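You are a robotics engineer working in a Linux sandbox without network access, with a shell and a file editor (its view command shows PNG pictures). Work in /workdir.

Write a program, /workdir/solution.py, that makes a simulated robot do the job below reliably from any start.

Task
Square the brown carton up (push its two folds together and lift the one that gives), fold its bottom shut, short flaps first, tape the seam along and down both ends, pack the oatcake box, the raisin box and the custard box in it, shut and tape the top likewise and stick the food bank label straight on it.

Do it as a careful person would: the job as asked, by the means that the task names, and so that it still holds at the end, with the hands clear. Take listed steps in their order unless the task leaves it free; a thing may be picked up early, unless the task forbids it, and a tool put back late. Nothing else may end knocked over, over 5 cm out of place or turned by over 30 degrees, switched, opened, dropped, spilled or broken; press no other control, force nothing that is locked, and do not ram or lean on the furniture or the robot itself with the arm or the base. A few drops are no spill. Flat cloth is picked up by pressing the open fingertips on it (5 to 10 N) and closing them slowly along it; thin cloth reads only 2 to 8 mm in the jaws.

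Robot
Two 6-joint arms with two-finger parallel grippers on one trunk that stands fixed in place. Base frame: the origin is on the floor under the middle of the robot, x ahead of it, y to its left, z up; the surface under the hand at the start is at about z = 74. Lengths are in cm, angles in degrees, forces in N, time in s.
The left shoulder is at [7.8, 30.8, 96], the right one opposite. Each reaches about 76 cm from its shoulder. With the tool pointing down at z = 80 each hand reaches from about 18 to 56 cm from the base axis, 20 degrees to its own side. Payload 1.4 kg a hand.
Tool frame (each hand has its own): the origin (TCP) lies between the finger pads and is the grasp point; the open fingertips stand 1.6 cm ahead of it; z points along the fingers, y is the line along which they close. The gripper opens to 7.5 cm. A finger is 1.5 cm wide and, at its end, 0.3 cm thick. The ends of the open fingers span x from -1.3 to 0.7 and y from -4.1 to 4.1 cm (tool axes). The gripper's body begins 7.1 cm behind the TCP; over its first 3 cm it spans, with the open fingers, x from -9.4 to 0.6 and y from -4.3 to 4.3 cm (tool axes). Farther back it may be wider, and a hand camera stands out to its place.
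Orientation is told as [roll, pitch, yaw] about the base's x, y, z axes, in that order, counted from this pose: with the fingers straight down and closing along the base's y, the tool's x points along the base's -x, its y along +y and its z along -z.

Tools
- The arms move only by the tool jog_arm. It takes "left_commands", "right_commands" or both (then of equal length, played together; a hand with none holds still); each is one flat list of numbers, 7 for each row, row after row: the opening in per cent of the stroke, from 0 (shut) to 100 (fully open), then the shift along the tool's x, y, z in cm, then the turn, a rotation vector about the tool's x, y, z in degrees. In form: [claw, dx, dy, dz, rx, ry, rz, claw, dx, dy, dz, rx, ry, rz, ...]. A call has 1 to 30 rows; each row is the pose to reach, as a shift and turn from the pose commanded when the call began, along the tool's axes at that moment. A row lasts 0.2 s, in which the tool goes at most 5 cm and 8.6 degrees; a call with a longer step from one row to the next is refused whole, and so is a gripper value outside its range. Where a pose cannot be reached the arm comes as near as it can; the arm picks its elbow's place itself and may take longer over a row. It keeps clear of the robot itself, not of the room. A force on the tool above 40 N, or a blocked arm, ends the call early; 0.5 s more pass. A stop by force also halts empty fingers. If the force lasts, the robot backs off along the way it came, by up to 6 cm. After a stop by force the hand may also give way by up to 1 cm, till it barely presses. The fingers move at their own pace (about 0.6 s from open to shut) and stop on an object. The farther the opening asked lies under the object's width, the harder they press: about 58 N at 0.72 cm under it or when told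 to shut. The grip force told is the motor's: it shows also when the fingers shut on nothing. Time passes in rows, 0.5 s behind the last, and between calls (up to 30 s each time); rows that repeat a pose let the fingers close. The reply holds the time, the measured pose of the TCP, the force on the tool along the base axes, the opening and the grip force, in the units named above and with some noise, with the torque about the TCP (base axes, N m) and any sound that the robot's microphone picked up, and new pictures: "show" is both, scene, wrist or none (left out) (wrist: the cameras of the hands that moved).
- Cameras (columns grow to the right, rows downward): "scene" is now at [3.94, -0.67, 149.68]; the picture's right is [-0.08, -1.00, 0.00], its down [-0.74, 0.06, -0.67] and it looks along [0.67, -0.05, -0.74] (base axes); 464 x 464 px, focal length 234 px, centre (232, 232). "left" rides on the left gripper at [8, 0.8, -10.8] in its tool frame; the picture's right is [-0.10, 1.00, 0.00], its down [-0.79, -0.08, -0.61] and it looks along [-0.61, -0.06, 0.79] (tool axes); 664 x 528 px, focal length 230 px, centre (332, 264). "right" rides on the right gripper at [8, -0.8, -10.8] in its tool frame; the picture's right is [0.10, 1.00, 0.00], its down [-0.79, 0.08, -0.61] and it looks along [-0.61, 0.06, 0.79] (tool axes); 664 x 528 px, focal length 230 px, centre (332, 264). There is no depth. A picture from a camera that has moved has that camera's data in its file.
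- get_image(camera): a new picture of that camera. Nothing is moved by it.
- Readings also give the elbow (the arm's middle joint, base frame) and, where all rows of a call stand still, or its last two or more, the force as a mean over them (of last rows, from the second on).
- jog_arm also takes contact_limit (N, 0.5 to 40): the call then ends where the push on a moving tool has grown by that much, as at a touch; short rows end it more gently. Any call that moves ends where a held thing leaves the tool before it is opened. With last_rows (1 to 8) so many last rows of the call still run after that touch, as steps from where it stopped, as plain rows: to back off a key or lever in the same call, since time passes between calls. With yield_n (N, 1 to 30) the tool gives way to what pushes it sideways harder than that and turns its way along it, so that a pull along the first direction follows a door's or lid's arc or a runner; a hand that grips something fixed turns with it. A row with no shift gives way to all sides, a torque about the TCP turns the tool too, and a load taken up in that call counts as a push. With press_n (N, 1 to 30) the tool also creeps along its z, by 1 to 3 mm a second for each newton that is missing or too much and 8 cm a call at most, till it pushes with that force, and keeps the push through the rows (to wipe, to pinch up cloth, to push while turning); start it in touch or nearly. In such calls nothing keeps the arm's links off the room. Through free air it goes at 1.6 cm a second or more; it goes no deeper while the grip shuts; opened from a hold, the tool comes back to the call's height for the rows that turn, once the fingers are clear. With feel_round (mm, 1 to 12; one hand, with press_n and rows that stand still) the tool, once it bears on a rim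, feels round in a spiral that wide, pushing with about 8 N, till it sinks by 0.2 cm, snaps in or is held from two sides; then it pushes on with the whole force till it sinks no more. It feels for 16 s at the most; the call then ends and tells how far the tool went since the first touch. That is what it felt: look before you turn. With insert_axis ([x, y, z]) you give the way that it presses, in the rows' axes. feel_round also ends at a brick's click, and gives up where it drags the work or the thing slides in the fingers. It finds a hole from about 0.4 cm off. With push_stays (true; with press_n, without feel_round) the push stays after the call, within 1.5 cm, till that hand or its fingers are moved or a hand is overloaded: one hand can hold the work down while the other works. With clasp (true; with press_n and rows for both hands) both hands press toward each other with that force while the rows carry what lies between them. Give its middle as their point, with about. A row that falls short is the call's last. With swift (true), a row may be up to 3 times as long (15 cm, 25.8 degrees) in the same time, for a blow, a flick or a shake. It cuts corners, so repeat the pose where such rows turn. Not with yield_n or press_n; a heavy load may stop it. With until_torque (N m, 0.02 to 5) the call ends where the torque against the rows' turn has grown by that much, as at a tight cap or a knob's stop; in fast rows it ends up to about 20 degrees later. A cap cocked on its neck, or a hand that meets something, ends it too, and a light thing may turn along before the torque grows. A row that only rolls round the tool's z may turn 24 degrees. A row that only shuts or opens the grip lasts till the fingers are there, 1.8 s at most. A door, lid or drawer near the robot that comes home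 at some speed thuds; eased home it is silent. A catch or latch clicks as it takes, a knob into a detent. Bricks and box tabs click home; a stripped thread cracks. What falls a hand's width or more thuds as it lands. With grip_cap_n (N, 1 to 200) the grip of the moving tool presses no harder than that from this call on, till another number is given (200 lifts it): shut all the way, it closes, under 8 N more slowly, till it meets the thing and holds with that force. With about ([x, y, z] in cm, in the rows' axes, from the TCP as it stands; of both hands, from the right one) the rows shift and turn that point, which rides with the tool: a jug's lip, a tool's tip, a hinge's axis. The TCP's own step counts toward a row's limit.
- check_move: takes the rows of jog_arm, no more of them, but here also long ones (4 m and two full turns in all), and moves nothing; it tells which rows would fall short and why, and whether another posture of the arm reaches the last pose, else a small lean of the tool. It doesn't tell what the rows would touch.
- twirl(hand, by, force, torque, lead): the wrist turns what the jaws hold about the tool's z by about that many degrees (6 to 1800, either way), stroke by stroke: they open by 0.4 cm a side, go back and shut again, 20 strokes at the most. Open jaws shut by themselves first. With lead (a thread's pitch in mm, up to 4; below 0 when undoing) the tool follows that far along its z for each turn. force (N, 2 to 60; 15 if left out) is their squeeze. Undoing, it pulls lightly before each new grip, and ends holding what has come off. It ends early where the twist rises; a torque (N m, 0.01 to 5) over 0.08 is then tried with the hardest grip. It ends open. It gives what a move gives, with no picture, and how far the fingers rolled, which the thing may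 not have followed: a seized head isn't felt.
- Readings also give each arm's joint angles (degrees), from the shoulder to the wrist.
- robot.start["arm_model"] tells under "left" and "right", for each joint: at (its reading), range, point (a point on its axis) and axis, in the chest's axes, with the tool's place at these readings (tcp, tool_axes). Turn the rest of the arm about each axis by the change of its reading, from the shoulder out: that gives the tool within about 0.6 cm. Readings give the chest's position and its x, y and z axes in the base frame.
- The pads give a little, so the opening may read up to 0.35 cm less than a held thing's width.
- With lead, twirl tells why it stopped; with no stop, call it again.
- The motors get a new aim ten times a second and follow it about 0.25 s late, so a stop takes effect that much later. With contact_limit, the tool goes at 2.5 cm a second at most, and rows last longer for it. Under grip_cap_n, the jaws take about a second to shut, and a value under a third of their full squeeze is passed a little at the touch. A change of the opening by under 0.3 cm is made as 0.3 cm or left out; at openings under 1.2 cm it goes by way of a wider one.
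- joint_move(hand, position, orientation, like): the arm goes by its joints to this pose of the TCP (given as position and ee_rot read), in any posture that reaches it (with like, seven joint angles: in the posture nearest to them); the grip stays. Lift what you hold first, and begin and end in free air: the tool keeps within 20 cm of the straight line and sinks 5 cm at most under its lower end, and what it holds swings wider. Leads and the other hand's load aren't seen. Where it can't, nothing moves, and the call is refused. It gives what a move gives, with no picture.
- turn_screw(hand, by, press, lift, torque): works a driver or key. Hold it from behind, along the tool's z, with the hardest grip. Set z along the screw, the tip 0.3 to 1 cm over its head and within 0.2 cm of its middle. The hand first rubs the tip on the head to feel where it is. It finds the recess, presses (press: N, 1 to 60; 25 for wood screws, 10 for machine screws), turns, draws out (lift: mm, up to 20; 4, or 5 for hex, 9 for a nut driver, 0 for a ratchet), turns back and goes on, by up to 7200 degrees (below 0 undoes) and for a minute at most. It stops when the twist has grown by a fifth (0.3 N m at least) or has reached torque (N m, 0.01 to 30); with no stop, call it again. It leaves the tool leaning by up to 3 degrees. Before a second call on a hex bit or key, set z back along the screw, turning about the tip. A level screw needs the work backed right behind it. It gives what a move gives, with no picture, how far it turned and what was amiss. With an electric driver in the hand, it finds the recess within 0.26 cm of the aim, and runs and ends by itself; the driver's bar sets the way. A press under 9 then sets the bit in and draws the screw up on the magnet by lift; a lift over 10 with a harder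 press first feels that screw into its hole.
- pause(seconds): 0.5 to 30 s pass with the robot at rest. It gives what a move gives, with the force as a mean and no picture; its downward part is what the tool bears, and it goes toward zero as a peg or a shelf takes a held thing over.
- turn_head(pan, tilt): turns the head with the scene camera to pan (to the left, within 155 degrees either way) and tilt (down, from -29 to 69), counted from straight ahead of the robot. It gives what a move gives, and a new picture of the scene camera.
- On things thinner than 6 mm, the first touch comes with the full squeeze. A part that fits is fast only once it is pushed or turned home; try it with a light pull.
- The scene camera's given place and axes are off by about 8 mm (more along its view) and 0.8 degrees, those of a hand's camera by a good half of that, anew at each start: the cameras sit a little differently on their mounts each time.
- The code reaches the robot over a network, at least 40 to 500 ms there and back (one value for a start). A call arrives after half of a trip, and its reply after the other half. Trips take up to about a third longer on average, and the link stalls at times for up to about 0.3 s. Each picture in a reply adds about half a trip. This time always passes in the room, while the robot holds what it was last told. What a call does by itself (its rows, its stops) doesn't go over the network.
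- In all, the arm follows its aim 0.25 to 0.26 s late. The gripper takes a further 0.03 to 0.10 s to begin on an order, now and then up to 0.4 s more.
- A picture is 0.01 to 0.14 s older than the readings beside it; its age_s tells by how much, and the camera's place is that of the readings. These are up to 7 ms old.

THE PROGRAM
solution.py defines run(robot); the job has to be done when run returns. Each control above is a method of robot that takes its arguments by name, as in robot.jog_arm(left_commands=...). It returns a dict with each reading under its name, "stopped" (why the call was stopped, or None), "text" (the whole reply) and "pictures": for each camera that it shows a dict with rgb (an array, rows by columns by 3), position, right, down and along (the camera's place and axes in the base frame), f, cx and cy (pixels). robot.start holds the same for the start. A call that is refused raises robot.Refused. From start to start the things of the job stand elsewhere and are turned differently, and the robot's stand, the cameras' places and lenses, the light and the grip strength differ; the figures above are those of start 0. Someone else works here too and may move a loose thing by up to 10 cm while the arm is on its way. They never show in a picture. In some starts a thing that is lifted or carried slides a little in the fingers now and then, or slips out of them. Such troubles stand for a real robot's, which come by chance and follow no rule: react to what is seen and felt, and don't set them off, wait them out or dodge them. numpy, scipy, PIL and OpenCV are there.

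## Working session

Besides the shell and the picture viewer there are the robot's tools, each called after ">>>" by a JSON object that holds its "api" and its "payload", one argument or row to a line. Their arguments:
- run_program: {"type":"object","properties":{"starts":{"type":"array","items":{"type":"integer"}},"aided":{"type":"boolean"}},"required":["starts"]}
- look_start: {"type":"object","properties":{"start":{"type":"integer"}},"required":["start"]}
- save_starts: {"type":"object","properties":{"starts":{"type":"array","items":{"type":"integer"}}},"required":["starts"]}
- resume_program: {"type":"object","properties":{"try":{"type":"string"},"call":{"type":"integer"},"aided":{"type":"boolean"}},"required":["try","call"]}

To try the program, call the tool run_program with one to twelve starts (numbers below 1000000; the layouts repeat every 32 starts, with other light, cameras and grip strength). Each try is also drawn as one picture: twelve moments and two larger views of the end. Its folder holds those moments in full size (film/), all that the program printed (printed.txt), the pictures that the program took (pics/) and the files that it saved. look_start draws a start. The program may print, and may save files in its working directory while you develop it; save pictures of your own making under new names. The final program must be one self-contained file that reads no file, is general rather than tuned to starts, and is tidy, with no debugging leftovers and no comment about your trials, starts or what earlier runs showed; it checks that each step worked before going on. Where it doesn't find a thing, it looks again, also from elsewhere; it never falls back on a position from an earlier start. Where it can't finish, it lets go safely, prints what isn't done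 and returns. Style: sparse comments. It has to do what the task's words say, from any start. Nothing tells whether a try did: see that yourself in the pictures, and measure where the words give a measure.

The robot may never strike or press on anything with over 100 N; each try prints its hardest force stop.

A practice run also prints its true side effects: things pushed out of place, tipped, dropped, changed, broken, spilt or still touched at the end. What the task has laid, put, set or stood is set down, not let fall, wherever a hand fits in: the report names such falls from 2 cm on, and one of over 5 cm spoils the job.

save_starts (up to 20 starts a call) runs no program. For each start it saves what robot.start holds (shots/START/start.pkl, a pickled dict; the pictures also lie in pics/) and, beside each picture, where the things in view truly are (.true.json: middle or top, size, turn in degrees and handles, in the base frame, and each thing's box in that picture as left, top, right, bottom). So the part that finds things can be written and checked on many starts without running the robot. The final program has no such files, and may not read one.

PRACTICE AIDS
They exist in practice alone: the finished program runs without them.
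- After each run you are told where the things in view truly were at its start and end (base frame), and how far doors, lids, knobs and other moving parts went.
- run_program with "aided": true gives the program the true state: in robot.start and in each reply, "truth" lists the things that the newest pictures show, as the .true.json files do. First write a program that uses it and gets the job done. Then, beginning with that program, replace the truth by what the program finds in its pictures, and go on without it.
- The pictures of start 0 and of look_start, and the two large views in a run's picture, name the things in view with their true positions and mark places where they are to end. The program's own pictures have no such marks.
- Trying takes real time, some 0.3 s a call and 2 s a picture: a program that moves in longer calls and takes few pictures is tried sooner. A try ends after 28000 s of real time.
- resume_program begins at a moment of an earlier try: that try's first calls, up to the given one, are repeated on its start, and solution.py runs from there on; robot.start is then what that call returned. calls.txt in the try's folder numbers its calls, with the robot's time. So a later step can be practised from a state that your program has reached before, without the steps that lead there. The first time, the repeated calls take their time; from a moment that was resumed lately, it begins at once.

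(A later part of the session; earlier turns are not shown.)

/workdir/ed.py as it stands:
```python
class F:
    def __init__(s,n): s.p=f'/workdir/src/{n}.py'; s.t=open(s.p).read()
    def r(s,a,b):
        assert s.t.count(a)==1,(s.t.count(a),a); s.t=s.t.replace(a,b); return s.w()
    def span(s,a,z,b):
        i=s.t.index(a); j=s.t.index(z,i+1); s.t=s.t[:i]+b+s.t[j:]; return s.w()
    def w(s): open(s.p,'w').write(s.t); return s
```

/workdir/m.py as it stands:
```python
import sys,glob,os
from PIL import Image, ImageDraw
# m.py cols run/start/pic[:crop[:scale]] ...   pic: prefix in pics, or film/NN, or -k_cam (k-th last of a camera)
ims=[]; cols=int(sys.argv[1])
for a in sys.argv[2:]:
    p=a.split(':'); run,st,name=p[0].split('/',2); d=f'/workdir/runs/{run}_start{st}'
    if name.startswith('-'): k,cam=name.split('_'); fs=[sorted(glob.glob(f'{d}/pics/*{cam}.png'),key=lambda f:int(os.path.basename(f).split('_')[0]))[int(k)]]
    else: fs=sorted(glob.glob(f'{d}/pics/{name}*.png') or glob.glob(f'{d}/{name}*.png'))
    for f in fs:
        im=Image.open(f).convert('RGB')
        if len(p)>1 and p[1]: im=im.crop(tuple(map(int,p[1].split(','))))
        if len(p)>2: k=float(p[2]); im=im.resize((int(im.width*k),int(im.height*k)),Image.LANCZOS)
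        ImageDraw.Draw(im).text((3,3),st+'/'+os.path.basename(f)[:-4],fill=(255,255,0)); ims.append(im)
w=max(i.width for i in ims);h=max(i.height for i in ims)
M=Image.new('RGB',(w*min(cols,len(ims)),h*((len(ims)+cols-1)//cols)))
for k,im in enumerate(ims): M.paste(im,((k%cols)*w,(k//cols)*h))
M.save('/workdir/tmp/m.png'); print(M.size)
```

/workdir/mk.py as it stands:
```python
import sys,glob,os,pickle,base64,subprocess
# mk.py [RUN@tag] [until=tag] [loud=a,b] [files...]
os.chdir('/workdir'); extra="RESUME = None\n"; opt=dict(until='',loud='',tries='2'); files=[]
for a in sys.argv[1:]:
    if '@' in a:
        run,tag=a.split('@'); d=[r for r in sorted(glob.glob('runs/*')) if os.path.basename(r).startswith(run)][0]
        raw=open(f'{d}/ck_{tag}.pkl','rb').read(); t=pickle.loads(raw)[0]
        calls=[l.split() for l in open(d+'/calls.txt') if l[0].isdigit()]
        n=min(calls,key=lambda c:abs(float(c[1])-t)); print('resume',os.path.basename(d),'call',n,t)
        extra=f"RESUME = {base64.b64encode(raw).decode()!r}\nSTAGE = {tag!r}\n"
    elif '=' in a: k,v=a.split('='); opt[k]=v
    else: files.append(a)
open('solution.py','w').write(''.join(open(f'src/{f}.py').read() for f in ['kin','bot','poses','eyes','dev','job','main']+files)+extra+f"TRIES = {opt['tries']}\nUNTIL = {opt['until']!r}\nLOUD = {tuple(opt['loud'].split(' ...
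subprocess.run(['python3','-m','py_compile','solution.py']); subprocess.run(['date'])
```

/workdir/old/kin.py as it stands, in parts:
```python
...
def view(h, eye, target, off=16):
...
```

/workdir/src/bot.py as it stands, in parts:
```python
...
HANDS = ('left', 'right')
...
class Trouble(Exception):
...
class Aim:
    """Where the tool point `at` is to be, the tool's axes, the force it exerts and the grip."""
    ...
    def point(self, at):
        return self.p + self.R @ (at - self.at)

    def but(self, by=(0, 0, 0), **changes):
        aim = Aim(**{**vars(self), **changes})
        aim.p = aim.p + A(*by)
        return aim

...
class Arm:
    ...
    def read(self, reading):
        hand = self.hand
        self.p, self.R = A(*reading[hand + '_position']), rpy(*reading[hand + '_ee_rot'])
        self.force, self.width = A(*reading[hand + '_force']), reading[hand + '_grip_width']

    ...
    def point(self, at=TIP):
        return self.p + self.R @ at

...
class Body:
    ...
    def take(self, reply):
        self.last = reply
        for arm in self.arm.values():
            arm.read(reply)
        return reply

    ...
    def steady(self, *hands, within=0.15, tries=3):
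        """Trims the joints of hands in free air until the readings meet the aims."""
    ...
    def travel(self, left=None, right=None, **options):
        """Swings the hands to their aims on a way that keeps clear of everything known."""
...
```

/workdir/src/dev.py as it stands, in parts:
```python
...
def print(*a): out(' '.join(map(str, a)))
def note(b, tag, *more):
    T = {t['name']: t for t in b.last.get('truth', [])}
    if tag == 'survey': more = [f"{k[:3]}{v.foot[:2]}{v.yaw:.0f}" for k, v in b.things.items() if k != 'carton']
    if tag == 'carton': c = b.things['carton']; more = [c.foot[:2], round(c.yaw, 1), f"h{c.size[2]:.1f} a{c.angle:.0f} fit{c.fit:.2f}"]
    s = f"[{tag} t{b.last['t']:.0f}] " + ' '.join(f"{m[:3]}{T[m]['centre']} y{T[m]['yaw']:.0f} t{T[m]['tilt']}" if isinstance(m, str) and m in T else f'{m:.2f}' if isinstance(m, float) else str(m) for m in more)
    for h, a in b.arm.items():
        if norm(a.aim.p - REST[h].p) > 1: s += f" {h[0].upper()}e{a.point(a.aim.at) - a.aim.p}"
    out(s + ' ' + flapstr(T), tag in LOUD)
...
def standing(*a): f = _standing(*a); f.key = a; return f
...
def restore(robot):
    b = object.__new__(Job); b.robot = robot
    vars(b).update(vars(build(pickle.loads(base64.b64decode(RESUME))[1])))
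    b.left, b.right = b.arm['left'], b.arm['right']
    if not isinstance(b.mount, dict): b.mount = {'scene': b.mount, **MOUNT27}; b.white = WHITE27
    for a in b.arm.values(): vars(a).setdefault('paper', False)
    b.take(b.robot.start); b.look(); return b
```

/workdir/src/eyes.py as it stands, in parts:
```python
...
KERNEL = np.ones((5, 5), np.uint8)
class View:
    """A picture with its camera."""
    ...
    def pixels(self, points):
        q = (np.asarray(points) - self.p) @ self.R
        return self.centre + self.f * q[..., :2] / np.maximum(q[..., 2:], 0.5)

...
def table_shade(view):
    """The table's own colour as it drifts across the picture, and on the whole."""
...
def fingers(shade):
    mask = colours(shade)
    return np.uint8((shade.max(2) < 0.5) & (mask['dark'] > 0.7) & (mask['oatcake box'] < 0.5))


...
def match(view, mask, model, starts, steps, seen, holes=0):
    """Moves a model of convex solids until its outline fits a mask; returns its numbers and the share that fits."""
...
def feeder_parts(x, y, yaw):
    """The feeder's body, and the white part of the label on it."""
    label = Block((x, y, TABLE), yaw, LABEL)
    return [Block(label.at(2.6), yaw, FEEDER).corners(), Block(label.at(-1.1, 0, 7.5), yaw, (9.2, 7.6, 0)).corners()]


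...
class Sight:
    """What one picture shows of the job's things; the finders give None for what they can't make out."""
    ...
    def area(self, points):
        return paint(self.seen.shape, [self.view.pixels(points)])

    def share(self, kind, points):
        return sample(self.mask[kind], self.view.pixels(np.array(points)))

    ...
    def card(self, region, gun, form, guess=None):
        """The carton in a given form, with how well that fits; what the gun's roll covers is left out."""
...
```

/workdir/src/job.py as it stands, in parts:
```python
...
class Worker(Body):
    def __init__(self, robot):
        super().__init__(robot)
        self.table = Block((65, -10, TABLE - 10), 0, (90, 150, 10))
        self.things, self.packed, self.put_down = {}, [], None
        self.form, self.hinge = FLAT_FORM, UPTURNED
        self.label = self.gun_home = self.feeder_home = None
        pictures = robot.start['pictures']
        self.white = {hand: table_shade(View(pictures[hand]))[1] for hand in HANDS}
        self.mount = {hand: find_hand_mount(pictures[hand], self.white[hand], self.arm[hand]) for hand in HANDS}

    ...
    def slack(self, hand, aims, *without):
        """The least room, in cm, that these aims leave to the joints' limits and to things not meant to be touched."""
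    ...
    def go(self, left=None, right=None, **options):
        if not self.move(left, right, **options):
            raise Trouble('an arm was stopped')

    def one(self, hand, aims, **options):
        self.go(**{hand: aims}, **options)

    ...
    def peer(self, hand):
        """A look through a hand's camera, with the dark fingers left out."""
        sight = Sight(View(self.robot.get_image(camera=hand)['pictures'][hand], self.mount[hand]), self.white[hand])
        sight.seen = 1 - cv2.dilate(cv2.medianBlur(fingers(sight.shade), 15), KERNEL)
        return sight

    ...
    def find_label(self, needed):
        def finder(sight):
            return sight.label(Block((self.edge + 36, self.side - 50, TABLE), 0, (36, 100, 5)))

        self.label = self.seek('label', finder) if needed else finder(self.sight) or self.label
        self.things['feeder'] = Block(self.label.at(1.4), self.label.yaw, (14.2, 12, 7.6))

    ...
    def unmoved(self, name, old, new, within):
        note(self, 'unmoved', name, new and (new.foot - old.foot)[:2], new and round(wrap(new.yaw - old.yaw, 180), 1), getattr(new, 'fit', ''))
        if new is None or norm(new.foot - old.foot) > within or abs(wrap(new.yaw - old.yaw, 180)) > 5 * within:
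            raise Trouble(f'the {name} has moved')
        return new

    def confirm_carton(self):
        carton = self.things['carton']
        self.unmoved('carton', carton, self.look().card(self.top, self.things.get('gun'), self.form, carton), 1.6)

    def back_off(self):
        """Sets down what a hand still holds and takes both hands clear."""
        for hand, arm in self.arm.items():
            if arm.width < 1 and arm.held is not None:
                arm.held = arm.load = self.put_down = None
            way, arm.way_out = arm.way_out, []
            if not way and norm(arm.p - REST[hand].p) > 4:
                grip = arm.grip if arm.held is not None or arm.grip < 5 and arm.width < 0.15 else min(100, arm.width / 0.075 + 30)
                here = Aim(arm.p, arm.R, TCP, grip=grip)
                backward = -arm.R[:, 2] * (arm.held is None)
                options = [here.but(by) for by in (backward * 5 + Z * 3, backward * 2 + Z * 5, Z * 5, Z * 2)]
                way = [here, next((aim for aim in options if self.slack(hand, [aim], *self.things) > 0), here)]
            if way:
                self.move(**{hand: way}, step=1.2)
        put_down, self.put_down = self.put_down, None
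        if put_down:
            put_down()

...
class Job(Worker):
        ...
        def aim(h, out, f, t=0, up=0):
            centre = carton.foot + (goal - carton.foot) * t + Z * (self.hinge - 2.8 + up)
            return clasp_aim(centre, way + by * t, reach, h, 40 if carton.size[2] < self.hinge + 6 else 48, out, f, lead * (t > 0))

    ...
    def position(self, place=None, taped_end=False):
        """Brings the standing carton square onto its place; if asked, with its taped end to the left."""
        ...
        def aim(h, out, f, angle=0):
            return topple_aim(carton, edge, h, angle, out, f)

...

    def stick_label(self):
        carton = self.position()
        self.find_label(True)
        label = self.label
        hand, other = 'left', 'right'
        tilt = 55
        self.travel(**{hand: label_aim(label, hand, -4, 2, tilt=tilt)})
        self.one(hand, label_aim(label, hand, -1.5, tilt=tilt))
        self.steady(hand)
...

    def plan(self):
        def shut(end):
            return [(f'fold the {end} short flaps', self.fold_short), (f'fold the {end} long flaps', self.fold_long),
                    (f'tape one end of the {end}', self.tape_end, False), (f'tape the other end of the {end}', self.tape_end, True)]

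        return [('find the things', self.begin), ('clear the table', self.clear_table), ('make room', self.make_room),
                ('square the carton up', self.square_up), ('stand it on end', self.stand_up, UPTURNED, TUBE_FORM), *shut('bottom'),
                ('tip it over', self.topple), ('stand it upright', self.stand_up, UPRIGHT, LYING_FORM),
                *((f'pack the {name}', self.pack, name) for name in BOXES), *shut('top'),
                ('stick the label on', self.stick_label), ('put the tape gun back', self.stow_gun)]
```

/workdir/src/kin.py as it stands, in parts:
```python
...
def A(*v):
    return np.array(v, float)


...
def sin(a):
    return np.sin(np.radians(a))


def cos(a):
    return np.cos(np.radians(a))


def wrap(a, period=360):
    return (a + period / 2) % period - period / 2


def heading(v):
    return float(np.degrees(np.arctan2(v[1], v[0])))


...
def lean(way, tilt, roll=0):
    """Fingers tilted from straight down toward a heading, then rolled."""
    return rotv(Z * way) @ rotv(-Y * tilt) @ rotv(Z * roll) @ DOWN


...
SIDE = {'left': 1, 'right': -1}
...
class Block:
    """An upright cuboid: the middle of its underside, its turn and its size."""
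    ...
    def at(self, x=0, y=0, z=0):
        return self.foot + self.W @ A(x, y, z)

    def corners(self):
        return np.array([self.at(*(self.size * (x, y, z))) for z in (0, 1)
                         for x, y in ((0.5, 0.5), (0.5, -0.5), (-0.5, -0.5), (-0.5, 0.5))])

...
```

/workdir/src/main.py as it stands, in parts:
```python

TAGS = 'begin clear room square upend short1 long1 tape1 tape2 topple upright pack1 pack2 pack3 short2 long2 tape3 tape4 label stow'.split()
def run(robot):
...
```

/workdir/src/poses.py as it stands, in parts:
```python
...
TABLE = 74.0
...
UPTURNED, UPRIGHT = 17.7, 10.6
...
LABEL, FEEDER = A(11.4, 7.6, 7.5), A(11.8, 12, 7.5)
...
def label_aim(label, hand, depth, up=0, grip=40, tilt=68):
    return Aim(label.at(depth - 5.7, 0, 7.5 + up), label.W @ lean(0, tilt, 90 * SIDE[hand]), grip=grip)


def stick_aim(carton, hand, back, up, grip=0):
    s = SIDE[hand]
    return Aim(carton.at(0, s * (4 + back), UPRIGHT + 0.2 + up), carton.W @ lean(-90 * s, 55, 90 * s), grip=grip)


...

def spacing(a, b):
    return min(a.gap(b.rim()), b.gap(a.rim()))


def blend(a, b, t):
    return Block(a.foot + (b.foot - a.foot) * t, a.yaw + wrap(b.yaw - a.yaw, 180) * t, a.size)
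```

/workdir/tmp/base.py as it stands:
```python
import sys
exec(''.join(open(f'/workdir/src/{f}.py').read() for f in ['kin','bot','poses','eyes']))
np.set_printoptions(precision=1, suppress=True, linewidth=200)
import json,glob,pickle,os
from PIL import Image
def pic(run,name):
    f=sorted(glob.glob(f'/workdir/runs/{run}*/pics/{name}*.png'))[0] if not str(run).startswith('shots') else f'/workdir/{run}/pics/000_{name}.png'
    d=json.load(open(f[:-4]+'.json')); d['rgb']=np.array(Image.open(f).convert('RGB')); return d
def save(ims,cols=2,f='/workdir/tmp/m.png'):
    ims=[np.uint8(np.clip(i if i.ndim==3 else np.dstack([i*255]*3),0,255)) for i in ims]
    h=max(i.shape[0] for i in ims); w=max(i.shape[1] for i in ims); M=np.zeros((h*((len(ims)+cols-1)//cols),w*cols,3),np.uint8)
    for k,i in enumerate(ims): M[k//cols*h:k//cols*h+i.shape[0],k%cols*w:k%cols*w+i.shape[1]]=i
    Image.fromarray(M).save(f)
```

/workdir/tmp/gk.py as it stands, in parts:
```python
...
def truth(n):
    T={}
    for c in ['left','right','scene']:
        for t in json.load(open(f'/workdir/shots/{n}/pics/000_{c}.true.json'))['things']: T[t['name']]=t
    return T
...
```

>>> {"api": "resume_program", "payload": {
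  "try": "087_start27",
  "call": 574,
  "aided": true
}}

```text
start 27: the program ran to its end; ended at 1079 s after 9 calls; force stops 0; side effects: none; picture: runs/088_start27/film.png
truly, at the start (base frame, cm): brown carton middle [43.8, -4.0, 74.2], turned -91.0 degrees; oatcake box middle [36.5, 20.0, 76.0], turned -87.0 degrees; brown carton inside top [39.3, -3.9, 81.8], turned -91.0 degrees; raisin box middle [46.7, 25.9, 75.8], turned 72.0 degrees; custard box middle [58.1, 17.8, 76.1], turned 4.0 degrees; food bank label middle [69.0, 10.0, 81.5], turned -90.0 degrees; brown carton front bottom flap middle [34.9, -3.8, 74.2], turned to 0.0 degrees (shut 90.0, open 0.0); brown carton left bottom flap middle [35.3, -0.3, 74.8], turned to 0.0 degrees (shut 90.0, open 0.0); brown carton back bottom flap middle [34.7, -18.8, 75.1], turned to 0.0 degrees (shut 90.0, open 0.0); brown carton left wall middle [43.8, -0.4, 74.8], turned to 2.0 degrees (shut 90.0, open 0.0); brown carton back wall middle [43.6, -18.9, 75.1], turned to 178.0 degrees (shut 90.0, open 0.0); brown carton front top flap middle [52.6, -4.1, 74.2], turned to 0.0 degrees (shut 90.0, open 0.0); brown carton left top flap middle [52.3, -0.5, 74.8], turned to 0.0 degrees (shut 90.0, open 0.0); brown carton back top flap middle [52.5, -19.1, 75.1], turned to 0.0 degrees (shut 90.0, open 0.0); red tape gun middle [53.4, -39.6, 76.9], turned 10.0 degrees
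truly, at the end (base frame, cm): brown carton middle [46.3, -0.4, 79.2], turned -85.0 degrees; food bank label middle [38.6, -0.5, 84.5], turned -174.0 degrees; brown carton left top flap middle [38.1, 6.3, 83.9], turned to 89.9 degrees (shut 90.0, open 0.0); brown carton left wall middle [37.8, 10.1, 79.2], turned to 90.0 degrees (shut 90.0, open 0.0); brown carton back top flap middle [34.8, -1.3, 84.3], turned to 90.2 degrees (shut 90.0, open 0.0); brown carton front top flap middle [42.5, -0.7, 84.3], turned to 90.2 degrees (shut 90.0, open 0.0); brown carton back wall middle [31.0, -1.6, 79.2], turned to 90.0 degrees (shut 90.0, open 0.0); brown carton right top flap middle [39.3, -8.4, 83.7], turned to 93.7 degrees (shut 90.0, open 0.0); label feeder middle [71.6, 10.0, 77.7], turned -90.0 degrees
truly, parts that move: brown carton front bottom flap turns from 90 (shut) to 0 (open) degrees: 0 at the start, 0 to 90 on the way, 90 at the end; brown carton left bottom flap turns from 90 (shut) to 0 (open) degrees: 0 at the start, 0 to 0 on the way, 0 at the end; brown carton back bottom flap turns from 90 (shut) to 0 (open) degrees: 0 at the start, 0 to 90 on the way, 90 at the end; brown carton left wall turns from 90 (shut) to 0 (open) degrees: 2 at the start, 2 to 90 on the way, 90 at the end; brown carton back wall turns from 90 (shut) to 0 (open) degrees: 178 at the start, 90 to 178 on the way, 90 at the end; brown carton front top flap turns from 90 (shut) to 0 (open) degrees: 0 at the start, 0 to 90.3 on the way, 90.2 at the end; brown carton left top flap turns from 90 (shut) to 0 (open) degrees: 0 at the start, 0 to 89.9 on the way, 89.9 at the end; brown carton back top flap turns from 90 (shut) to 0 (open) degrees: 0 at the start, 0 to 90.3 on the way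, 90.2 at the end
```

```bash
cd /workdir && P=$(ls runs/088_start27/pics | grep -E "(right|left).png" | tail -4 | sed 's/.png//; s/^/088\/27\//'); echo $P; python3 m.py 2 $P; python3 -c "
from PIL import Image
im=Image.open('/workdir/tmp/m.png'); im.rotate(180).save('/workdir/tmp/m.png')"
```

```text
088/27/638_right 088/27/640_right 088/27/642_right 088/27/644_left
(1328, 1056)
```

View /workdir/tmp/m.png

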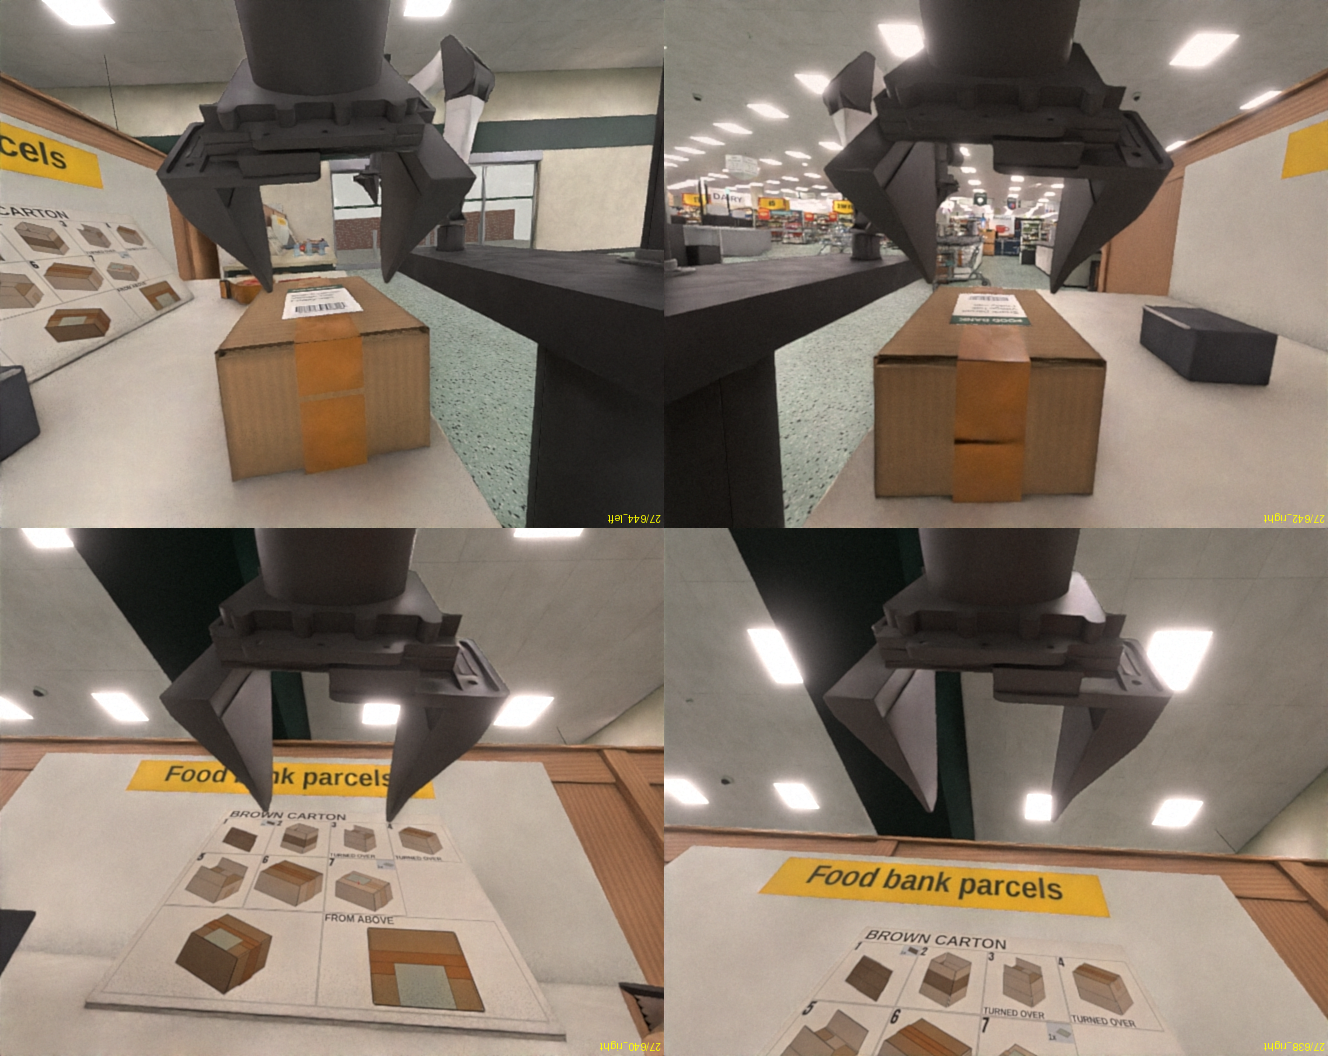

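```bash
cd /workdir && python3 m.py 3 087/27/609_scene:170,120,290,230:5 087/27/613_scene:170,120,290,230:5 087/27/623_scene:170,120,290,230:5 087/27/609_left 087/27/613_left 087/27/608_left; cat > tmp/t7.py <<'E'
exec(open('/workdir/tmp/base.py').read())
o=[]
for n in range(32):
    T=truth(n); o.append((n,round(T['brown carton']['yaw']),T['brown carton']['centre'][2]))
print(o)
E
python3 tmp/t7.py
```

```text
(1992, 1100)Traceback (most recent call last):
  File "/workdir/tmp/t7.py", line 4, in <module>
    T=truth(n); o.append((n,round(T['brown carton']['yaw']),T['brown carton']['centre'][2]))
      ^^^^^
NameError: name 'truth' is not defined
```

View /workdir/tmp/m.png

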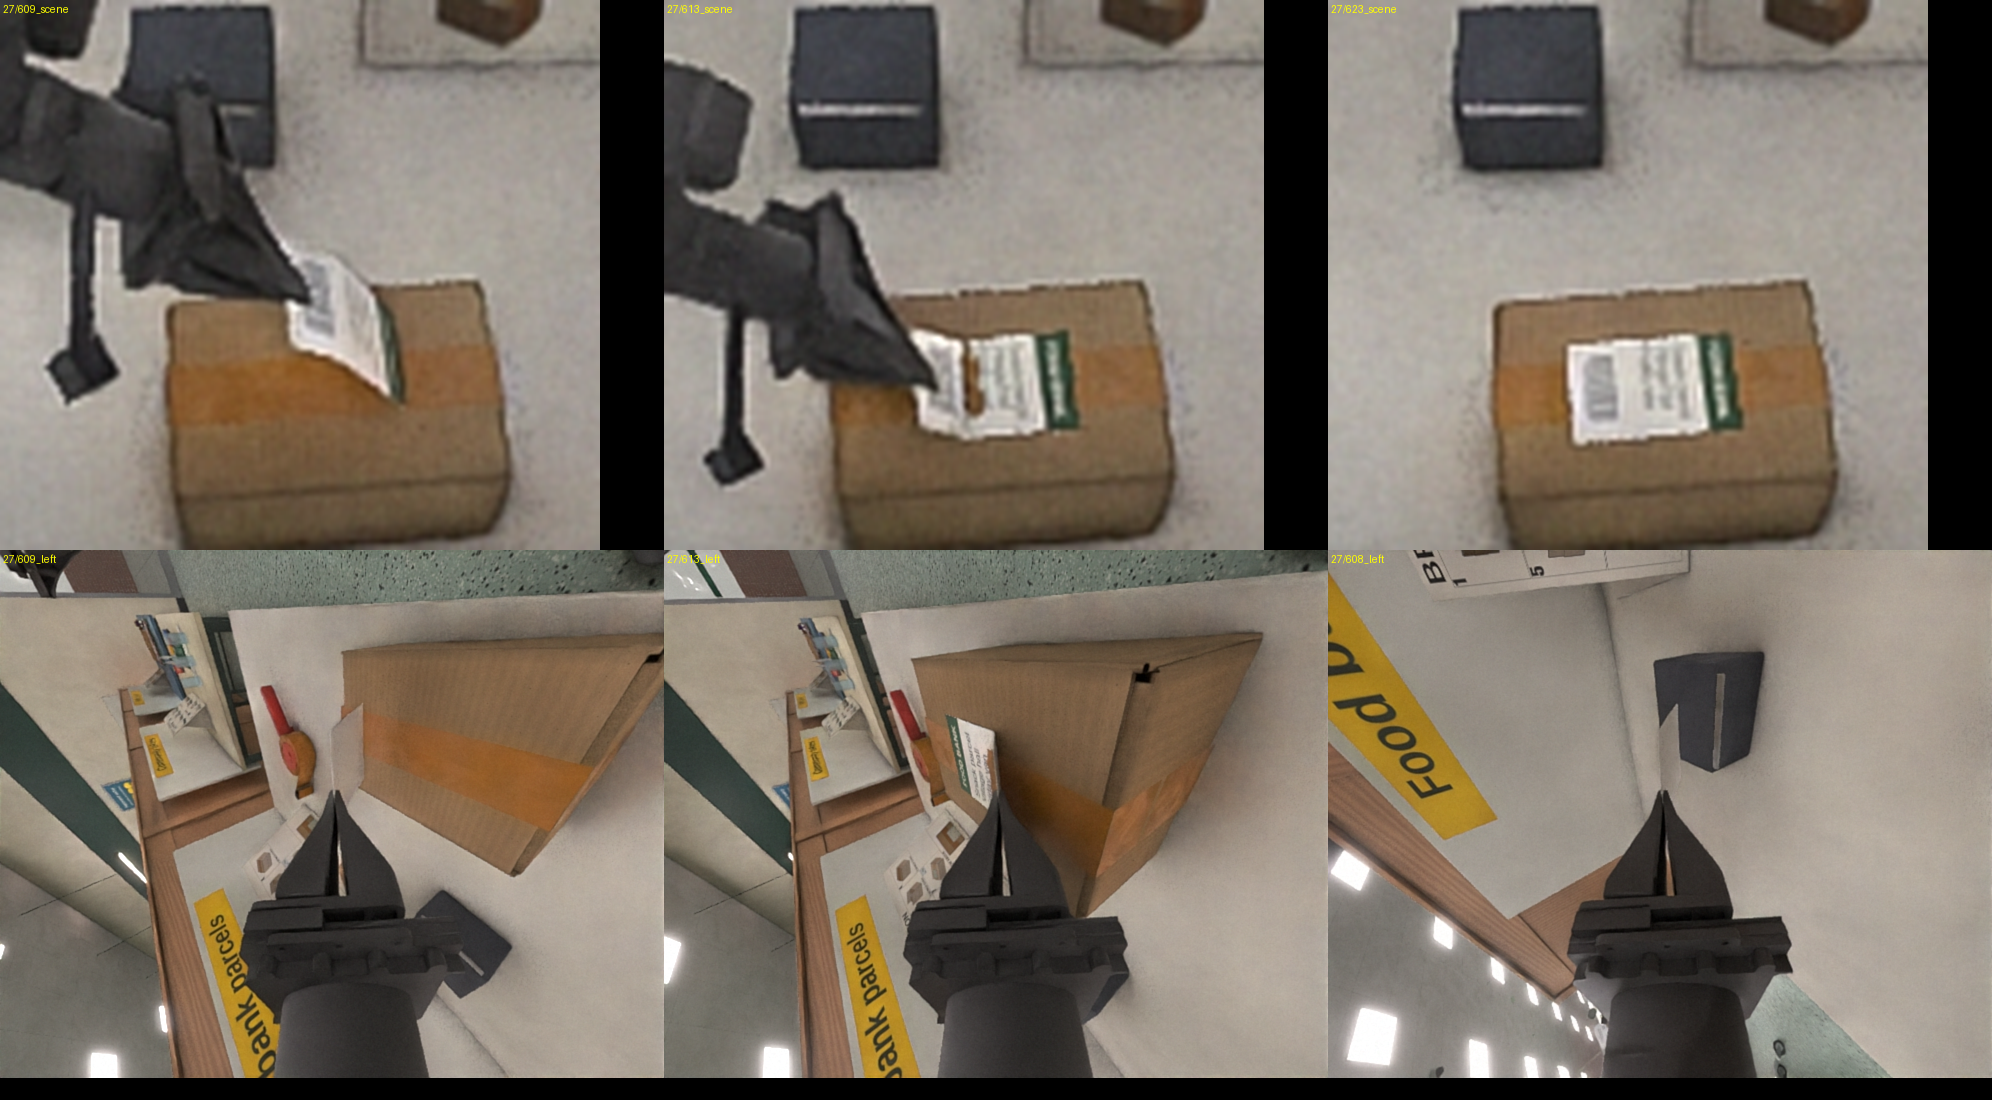

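```bash
cd /workdir && python3 - <<'E'
from ed import F
p=F('poses')
p.span("def stick_aim","def spacing",'''def stick_aim(place, hand, tilt, back, up, grip=0):
    s = SIDE[hand]
    return Aim(place.at(0, s * (3.8 + back), up), place.W @ lean(-90 * s, tilt, 90 * s), grip=grip)


def rub_aim(place, hand, x, y, up, f=0):
    s = SIDE[hand]
    return Aim(place.at(x, s * y, up), place.W @ lean(-90 * s, 40), f=-Z * f, grip=0)


''')
e=F('eyes')
e.t+='''
    def label_end(self, guess, side):
        """The free end of the held label, against the card below it; the hand is on the given side."""
        xs, ys = np.arange(-6, 6, 0.15), np.arange(-4, 4, 0.15)
        paper = 1 - self.share('card', [[guess.at(x, side * y) for y in ys] for x in xs])
        k = np.argmax(paper.sum(0) * 0.15 > 4.5)
        run = paper[:, k + 2:k + 6].mean(1) if 0 < k < len(ys) - 9 else xs * 0
        if not 6 < run.sum() * 0.15 < 9.5:
            return None
        middle = xs @ run / run.sum() - 0.5
        rows = np.abs(xs - middle) < 3.1
        slope, y = np.polyfit(xs[rows] - middle, side * (ys[k + 8] - paper[rows, :k + 8].sum(1) * 0.15), 1)
        return Block(guess.at(middle, y), guess.yaw + heading((1, slope)), LABEL)

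    def stuck_label(self, carton, place):
        def model(x, y, yaw):
            return [Block((x, y, place.foot[2]), yaw, (LABEL[1], LABEL[0], 0)).corners()]

        top = cv2.erode(self.area(carton.corners()[4:]), KERNEL[:3, :3])
        (x, y, yaw), fit = match(self.view, 1 - self.mask['card'], model, [(*place.foot[:2], place.yaw)], (0.6, 0.6, 4), top)
        return Block((x, y, place.foot[2]), yaw, LABEL) if fit > 0.75 else None
'''
e.w()
j=F('job')
j.span("    def stick_label","    def plan",'''    def take_label(self):
        """Pinches the end that overhangs the feeder and peels the label off; returns the hand and its tilt."""
        def rating(hand, tilt):
            way = [label_aim(label, hand, *more, tilt=tilt) for more in ((-3, 2), (-1.5, 0), (1.5, 0), (-2, 12))]
            return min(self.slack(hand, way, 'feeder'), 2.5) - tilt / 50

        self.find_label(True)
        label = self.label
        hand, tilt = max(product(HANDS, (48, 55, 62, 68)), key=lambda way: rating(*way) - (way[1] < 55))
        self.travel(**{hand: label_aim(label, hand, -3, 2, tilt=tilt)})
        seen = self.peer(hand).label(Block(label.foot, 0, (30, 30, 8)))
        label = blend(label, self.unmoved('label', label, seen, 3), 0.7)
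        self.one(hand, label_aim(label, hand, -1.5, tilt=tilt))
        self.steady(hand)
        self.one(hand, label_aim(label, hand, 1.5, tilt=tilt), step=1)
        self.arm[hand].paper = True
        self.one(hand, label_aim(label, hand, 1.5, 1, 0, tilt), hold=6, grip_cap_n=15)
        note(self, 'pinch', hand, tilt, 'food bank label')
        self.one(hand, [label_aim(label, hand, 1, 4, 0, tilt), label_aim(label, hand, -2, 12, 0, tilt)], step=1.5)
        self.arm[hand].held = np.array([[0, 0, 4, 4], [0, 1.5 * SIDE[hand], 8.5, 4]])
        return hand, tilt

    def stick_label(self):
        limit = self.things['feeder'].corners()[:, 0].min() - 21
        carton = self.position(Block((max(min(39, limit), self.edge + 9, 33), -1, TABLE), 0, LABEL))
        hand, tilt = self.holder = self.holder or self.take_label()
        other, s = HANDS[hand == 'left'], SIDE[hand]
        hover, goal = (Block(carton.at(x, s * y, UPRIGHT + 0.2), carton.yaw, LABEL) for x, y in ((-2.5, 5), (2.6, 0)))
        self.travel(**{hand: stick_aim(hover, hand, tilt, -3, 11)})
        self.steady(hand)
        self.confirm_carton()
        end = Block(hover.at(0, -5.5 * s, 3), hover.yaw, LABEL)
        seen = self.sight.label_end(end, s)
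        note(self, 'over', 'food bank label', carton.yaw, seen and seen.foot - end.foot, seen and seen.yaw)
        self.arm[hand].held = self.holder = None
        if seen is None:
            self.arm[hand].paper = False
            raise Trouble('the label is not in the hand')
        place = goal
        self.one(hand, stick_aim(place, hand, tilt, -3, 10.5))
        self.steady(hand)
        self.one(hand, [stick_aim(place, hand, tilt, -9.7 * (1 - cos(a)), 0.7 + 9.7 * sin(a)) for a in (48, 36, 24, 12, 0)], step=0.8)
        note(self, 'laid', 'food bank label')
        self.travel(**{other: rub_aim(goal, other, 0, 4, 5)})
        self.one(other, [rub_aim(goal, other, 0, *more) for more in ((3.8, 0), (3.8, 0, 6), (3.8, 1), (0.3, 1.5), (0.3, 0), (0.3, 0, 9))], step=1)
        self.one(hand, stick_aim(place, hand, tilt, 0.3, 1.2, 20), hold=3)
        self.one(hand, [stick_aim(place, hand, tilt, 4.5, 1.2, 20), stick_aim(place, hand, tilt, 12, 6, 20)], step=0.8)
        self.arm[hand].paper, self.sticker = False, goal
        self.one(other, [rub_aim(goal, other, 0, 0.3, up) for up in (0, 1.5, 6)], step=1.5)

    def smooth_label(self):
        """Presses the label down all over, and checks that it lies straight."""
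        carton = self.position()
        label = self.sight.stuck_label(carton, Block(carton.at(z=UPRIGHT + 0.2), carton.yaw, LABEL))
        note(self, 'done', 'food bank label', carton.yaw, label and label.foot - carton.foot, label and label.yaw)
        if label is None or abs(wrap(label.yaw - carton.yaw, 180)) > 8:
            raise Trouble('the label does not lie straight on the top')
        self.travel(rub_aim(label, 'left', 0, -3.8, 4))
        self.confirm_carton()
        for y, x in product((-3.8, 0, 3.8), (-2.2, 2.2)):
            self.go([rub_aim(label, 'left', x, y, *more) for more in ((1.5,), (0,), (0, 6), (0,), (1.5,))], step=1.5)
        self.go(self.left.aim.but(Z * 4))

''')
j.r("        self.arm[hand].paper, self.sticker = False, goal\n","        self.arm[hand].paper = False\n")
j.r("('stick the label on', self.stick_label), ","('stick the label on', self.stick_label), ('press the label down', self.smooth_label), ")
j.r("self.label = self.gun_home = self.feeder_home = None","self.label = self.gun_home = self.feeder_home = self.holder = None")
j.r("""            if arm.width < 1 and arm.held is not None:""","""            if arm.width < 1 and arm.load:""")
F('main').r("label stow","label smooth stow")
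F('dev').r("    b.take(b.robot.start)","    vars(b).setdefault('holder', None)\n    b.take(b.robot.start)")
E
cat > tmp/t7.py <<'E'
import sys; sys.path.insert(0,'/workdir')
from tmp.gk import truth
exec(open('/workdir/tmp/base.py').read())
print([(n,round(truth(n)['brown carton']['yaw'])) for n in range(32)])
ck=pickle.load(open('/workdir/runs/087_start27/ck_label.pkl','rb'))[1]
m=ck['mount']['scene']; c=Block((38.6,-0.8,74),4.9,(15.8,22.8,10.9)); g=Block(c.at(z=10.8),c.yaw,LABEL)
v=View(pic('087','609_scene'),m); s=Sight(v,table_shade(v)[0]); e=Block(g.at(0,-5.3,3),g.yaw,LABEL); r=s.label_end(e,1); print(r.foot-e.foot,r.yaw)
top=Block((52,-10,74),0,(52,126,5)); k=s.card(top,None,standing(UPRIGHT,90,90),c); print(k.foot,k.yaw,k.fit)
v=View(pic('087','623_scene'),m); s=Sight(v,table_shade(v)[0]); r=s.stuck_label(c,Block(c.at(2.6,z=10.8),c.yaw,LABEL)); print(r.foot,r.yaw)
k=s.card(top,None,standing(UPRIGHT,90,90)); print(k.foot,k.yaw,k.fit)
s=Sight(View(pic('087','606_left'),ck['mount']['left']),ck['white']['left']); s.seen = 1 - cv2.dilate(cv2.medianBlur(fingers(s.shade), 15), KERNEL)
r=s.label(Block((69,10,74),0,(30,30,8))); print(r and (r.foot,r.yaw)); save([s.view.rgb,s.mask['dark'],s.seen],3)
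E
python3 tmp/t7.py
```

```text
Traceback (most recent call last):
  File "/workdir/tmp/t7.py", line 4, in <module>
    print([(n,round(truth(n)['brown carton']['yaw'])) for n in range(32)])
                    ~~~~~~~~^^^^^^^^^^^^^^^^
KeyError: 'brown carton'
```

View /workdir/tmp/m.png

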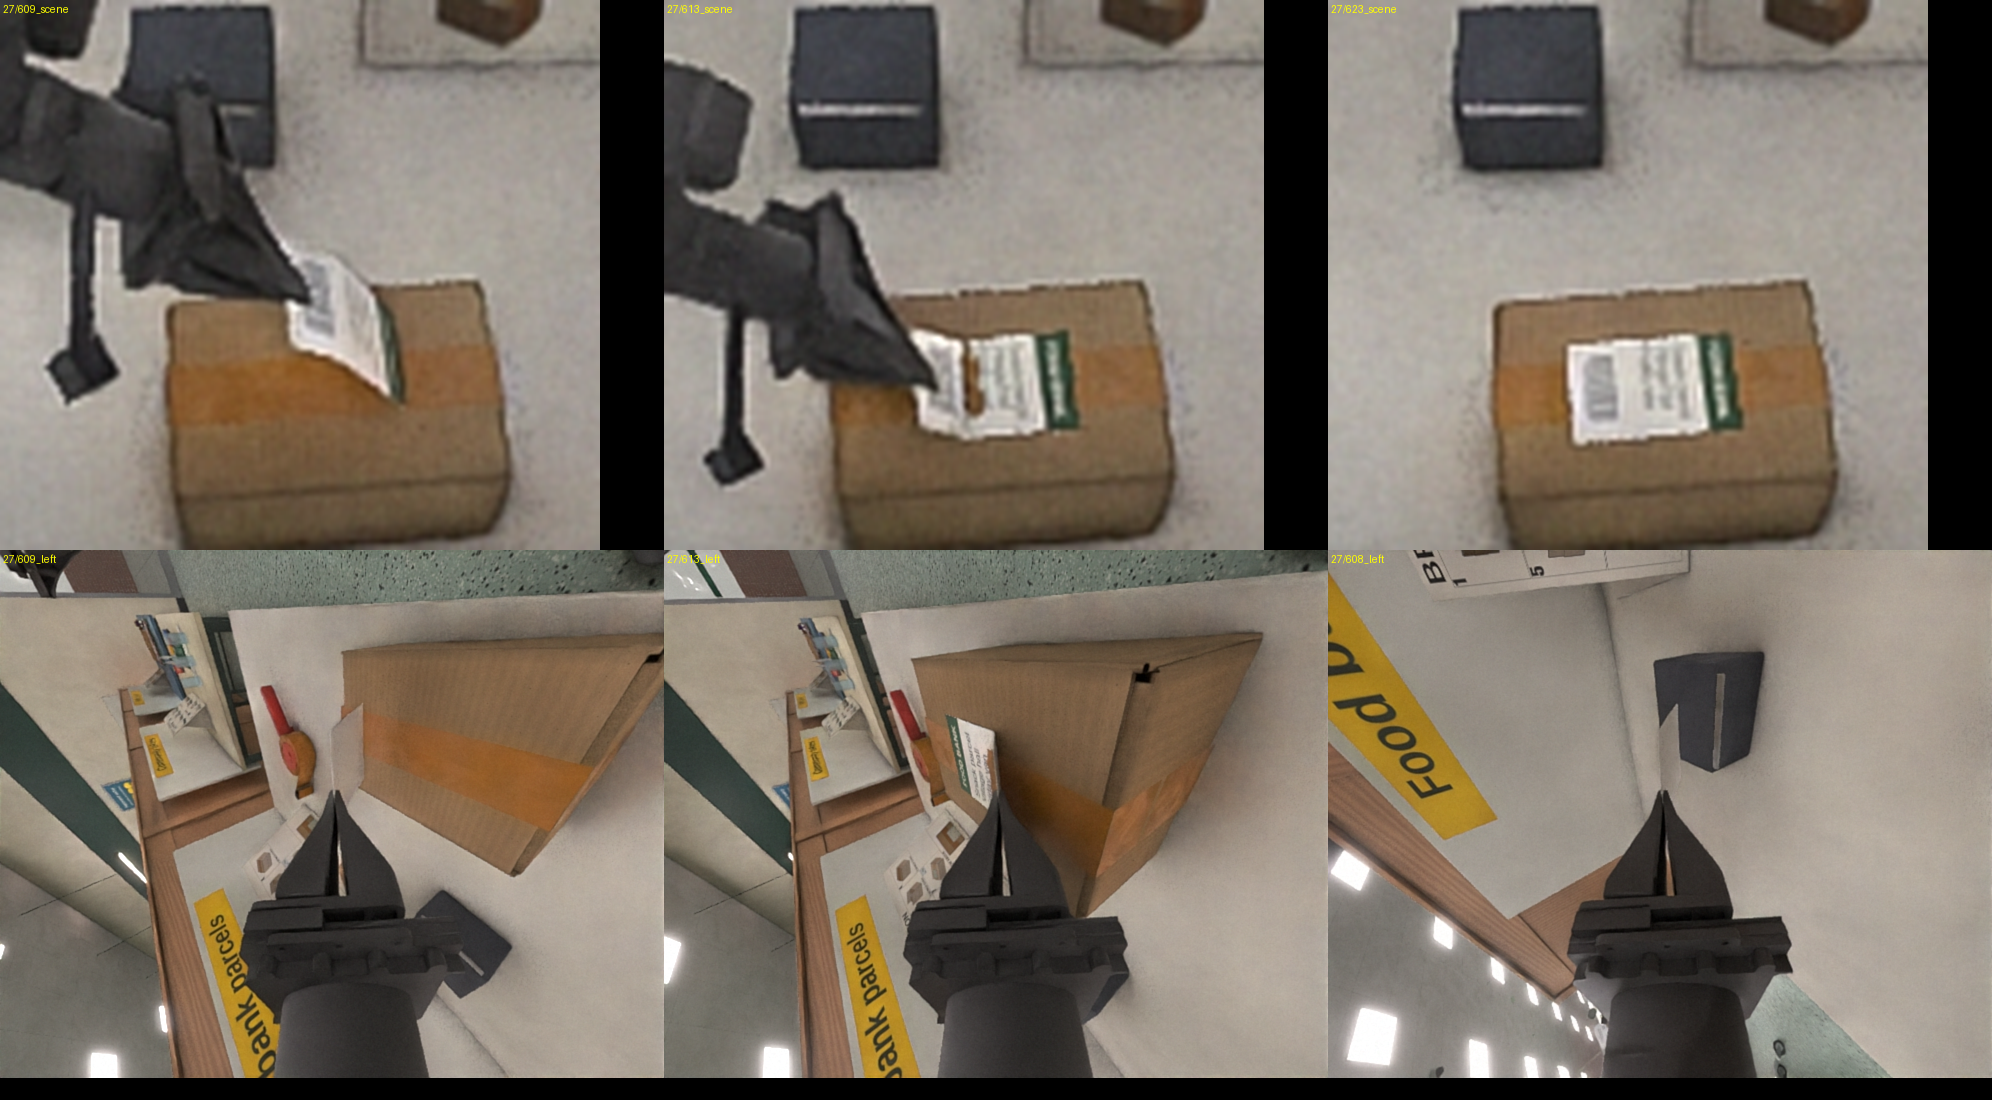

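```bash
cd /workdir && sed -i "s/print(\[(n,round(truth(n)\['brown carton'\]\['yaw'\])) for n in range(32)\])/print([round(truth(n).get('brown carton',{'yaw':0})['yaw']) for n in range(32)])/" tmp/t7.py; python3 tmp/t7.py
```

```text
[-92, -90, -90, -90, -84, -93, -90, -69, -60, -54, -90, -91, -90, -90, -90, -80, 0, -89, -97, -59, -70, -64, -80, -97, -92, -88, -93, -91, -71, -99, -90, -79]
[0.4 1.2 0. ] 2.4773875491570316
[38.5 -0.8 74. ] 4.180000000000007 0.9766906474820144
[38.5 -0.3 84.8] 5.42
[38.5 -0.7 74. ] 4.5 0.9951121334100057
None
```

View /workdir/tmp/m.png

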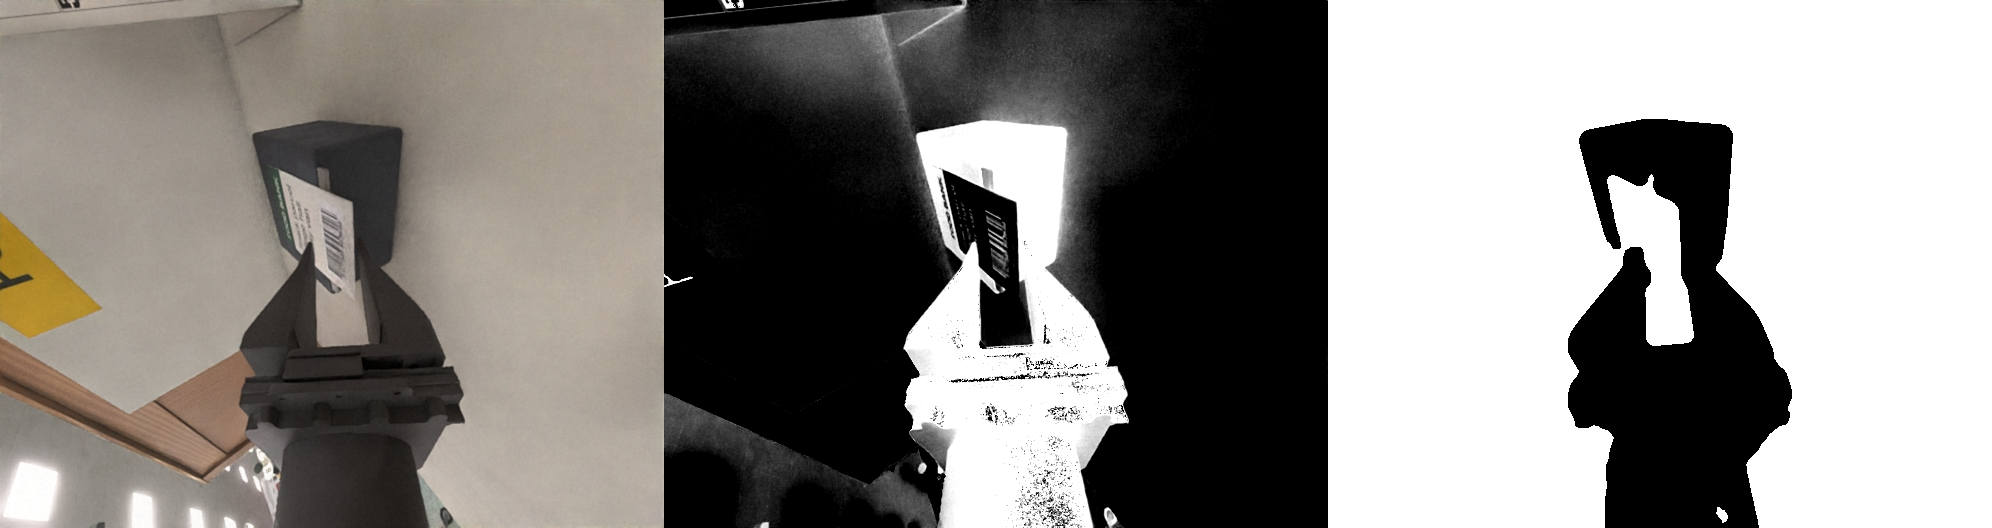

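```bash
cd /workdir && python3 - <<'E'
from ed import F
F('job').r("""        sight.seen = 1 - cv2.dilate(cv2.medianBlur(fingers(sight.shade), 15), KERNEL)
""","""        arm = self.arm[hand]
        wedge = sight.area([arm.point(A(0.7, s * (arm.width / 2 + y), z)) for s in (1, -1) for y, z in ((1, 2.4), (6, -6), (6, -13))])
        sight.seen = 1 - cv2.dilate(cv2.medianBlur(fingers(sight.shade), 15), KERNEL) * wedge
""")
E
cat > tmp/t7.py <<'E'
exec(open('/workdir/tmp/base.py').read())
ck=pickle.load(open('/workdir/runs/087_start27/ck_label.pkl','rb'))[1]
s=Sight(View(pic('087','606_left'),ck['mount']['left']),ck['white']['left'])
a=label_aim(Block((69.3,10,74),0,LABEL),'left',1.5,tilt=55)
wedge = s.area([a.point(A(0.7, k * (1.5 + y), z)) for k in (1, -1) for y, z in ((1, 2.4), (6, -6), (6, -13))])
s.seen = 1 - cv2.dilate(cv2.medianBlur(fingers(s.shade), 15), KERNEL)*wedge
r=s.label(Block((69,10,74),0,(30,30,8))); print(r and (r.foot,r.yaw))
im=s.view.rgb.copy()
if r:
  for part in feeder_parts(*r.foot[:2],r.yaw): cv2.polylines(im,[cv2.convexHull(np.int32(s.view.pixels(part)))],True,(0,255,0))
save([im,s.seen],2)
E
python3 tmp/t7.py
```

```text
(array([69.5, 10.3, 74. ]), np.float64(-0.52))
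```

View /workdir/tmp/m.png

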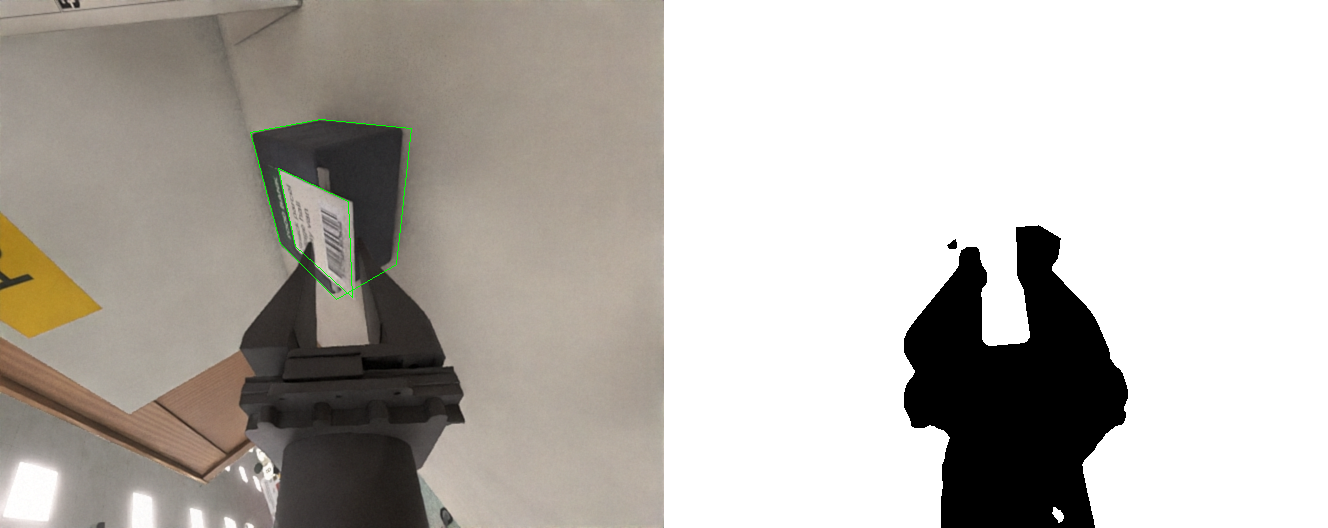

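```bash
cd /workdir && python3 mk.py loud=done tries=3; nproc
```

```text
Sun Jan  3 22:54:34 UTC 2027
2
```

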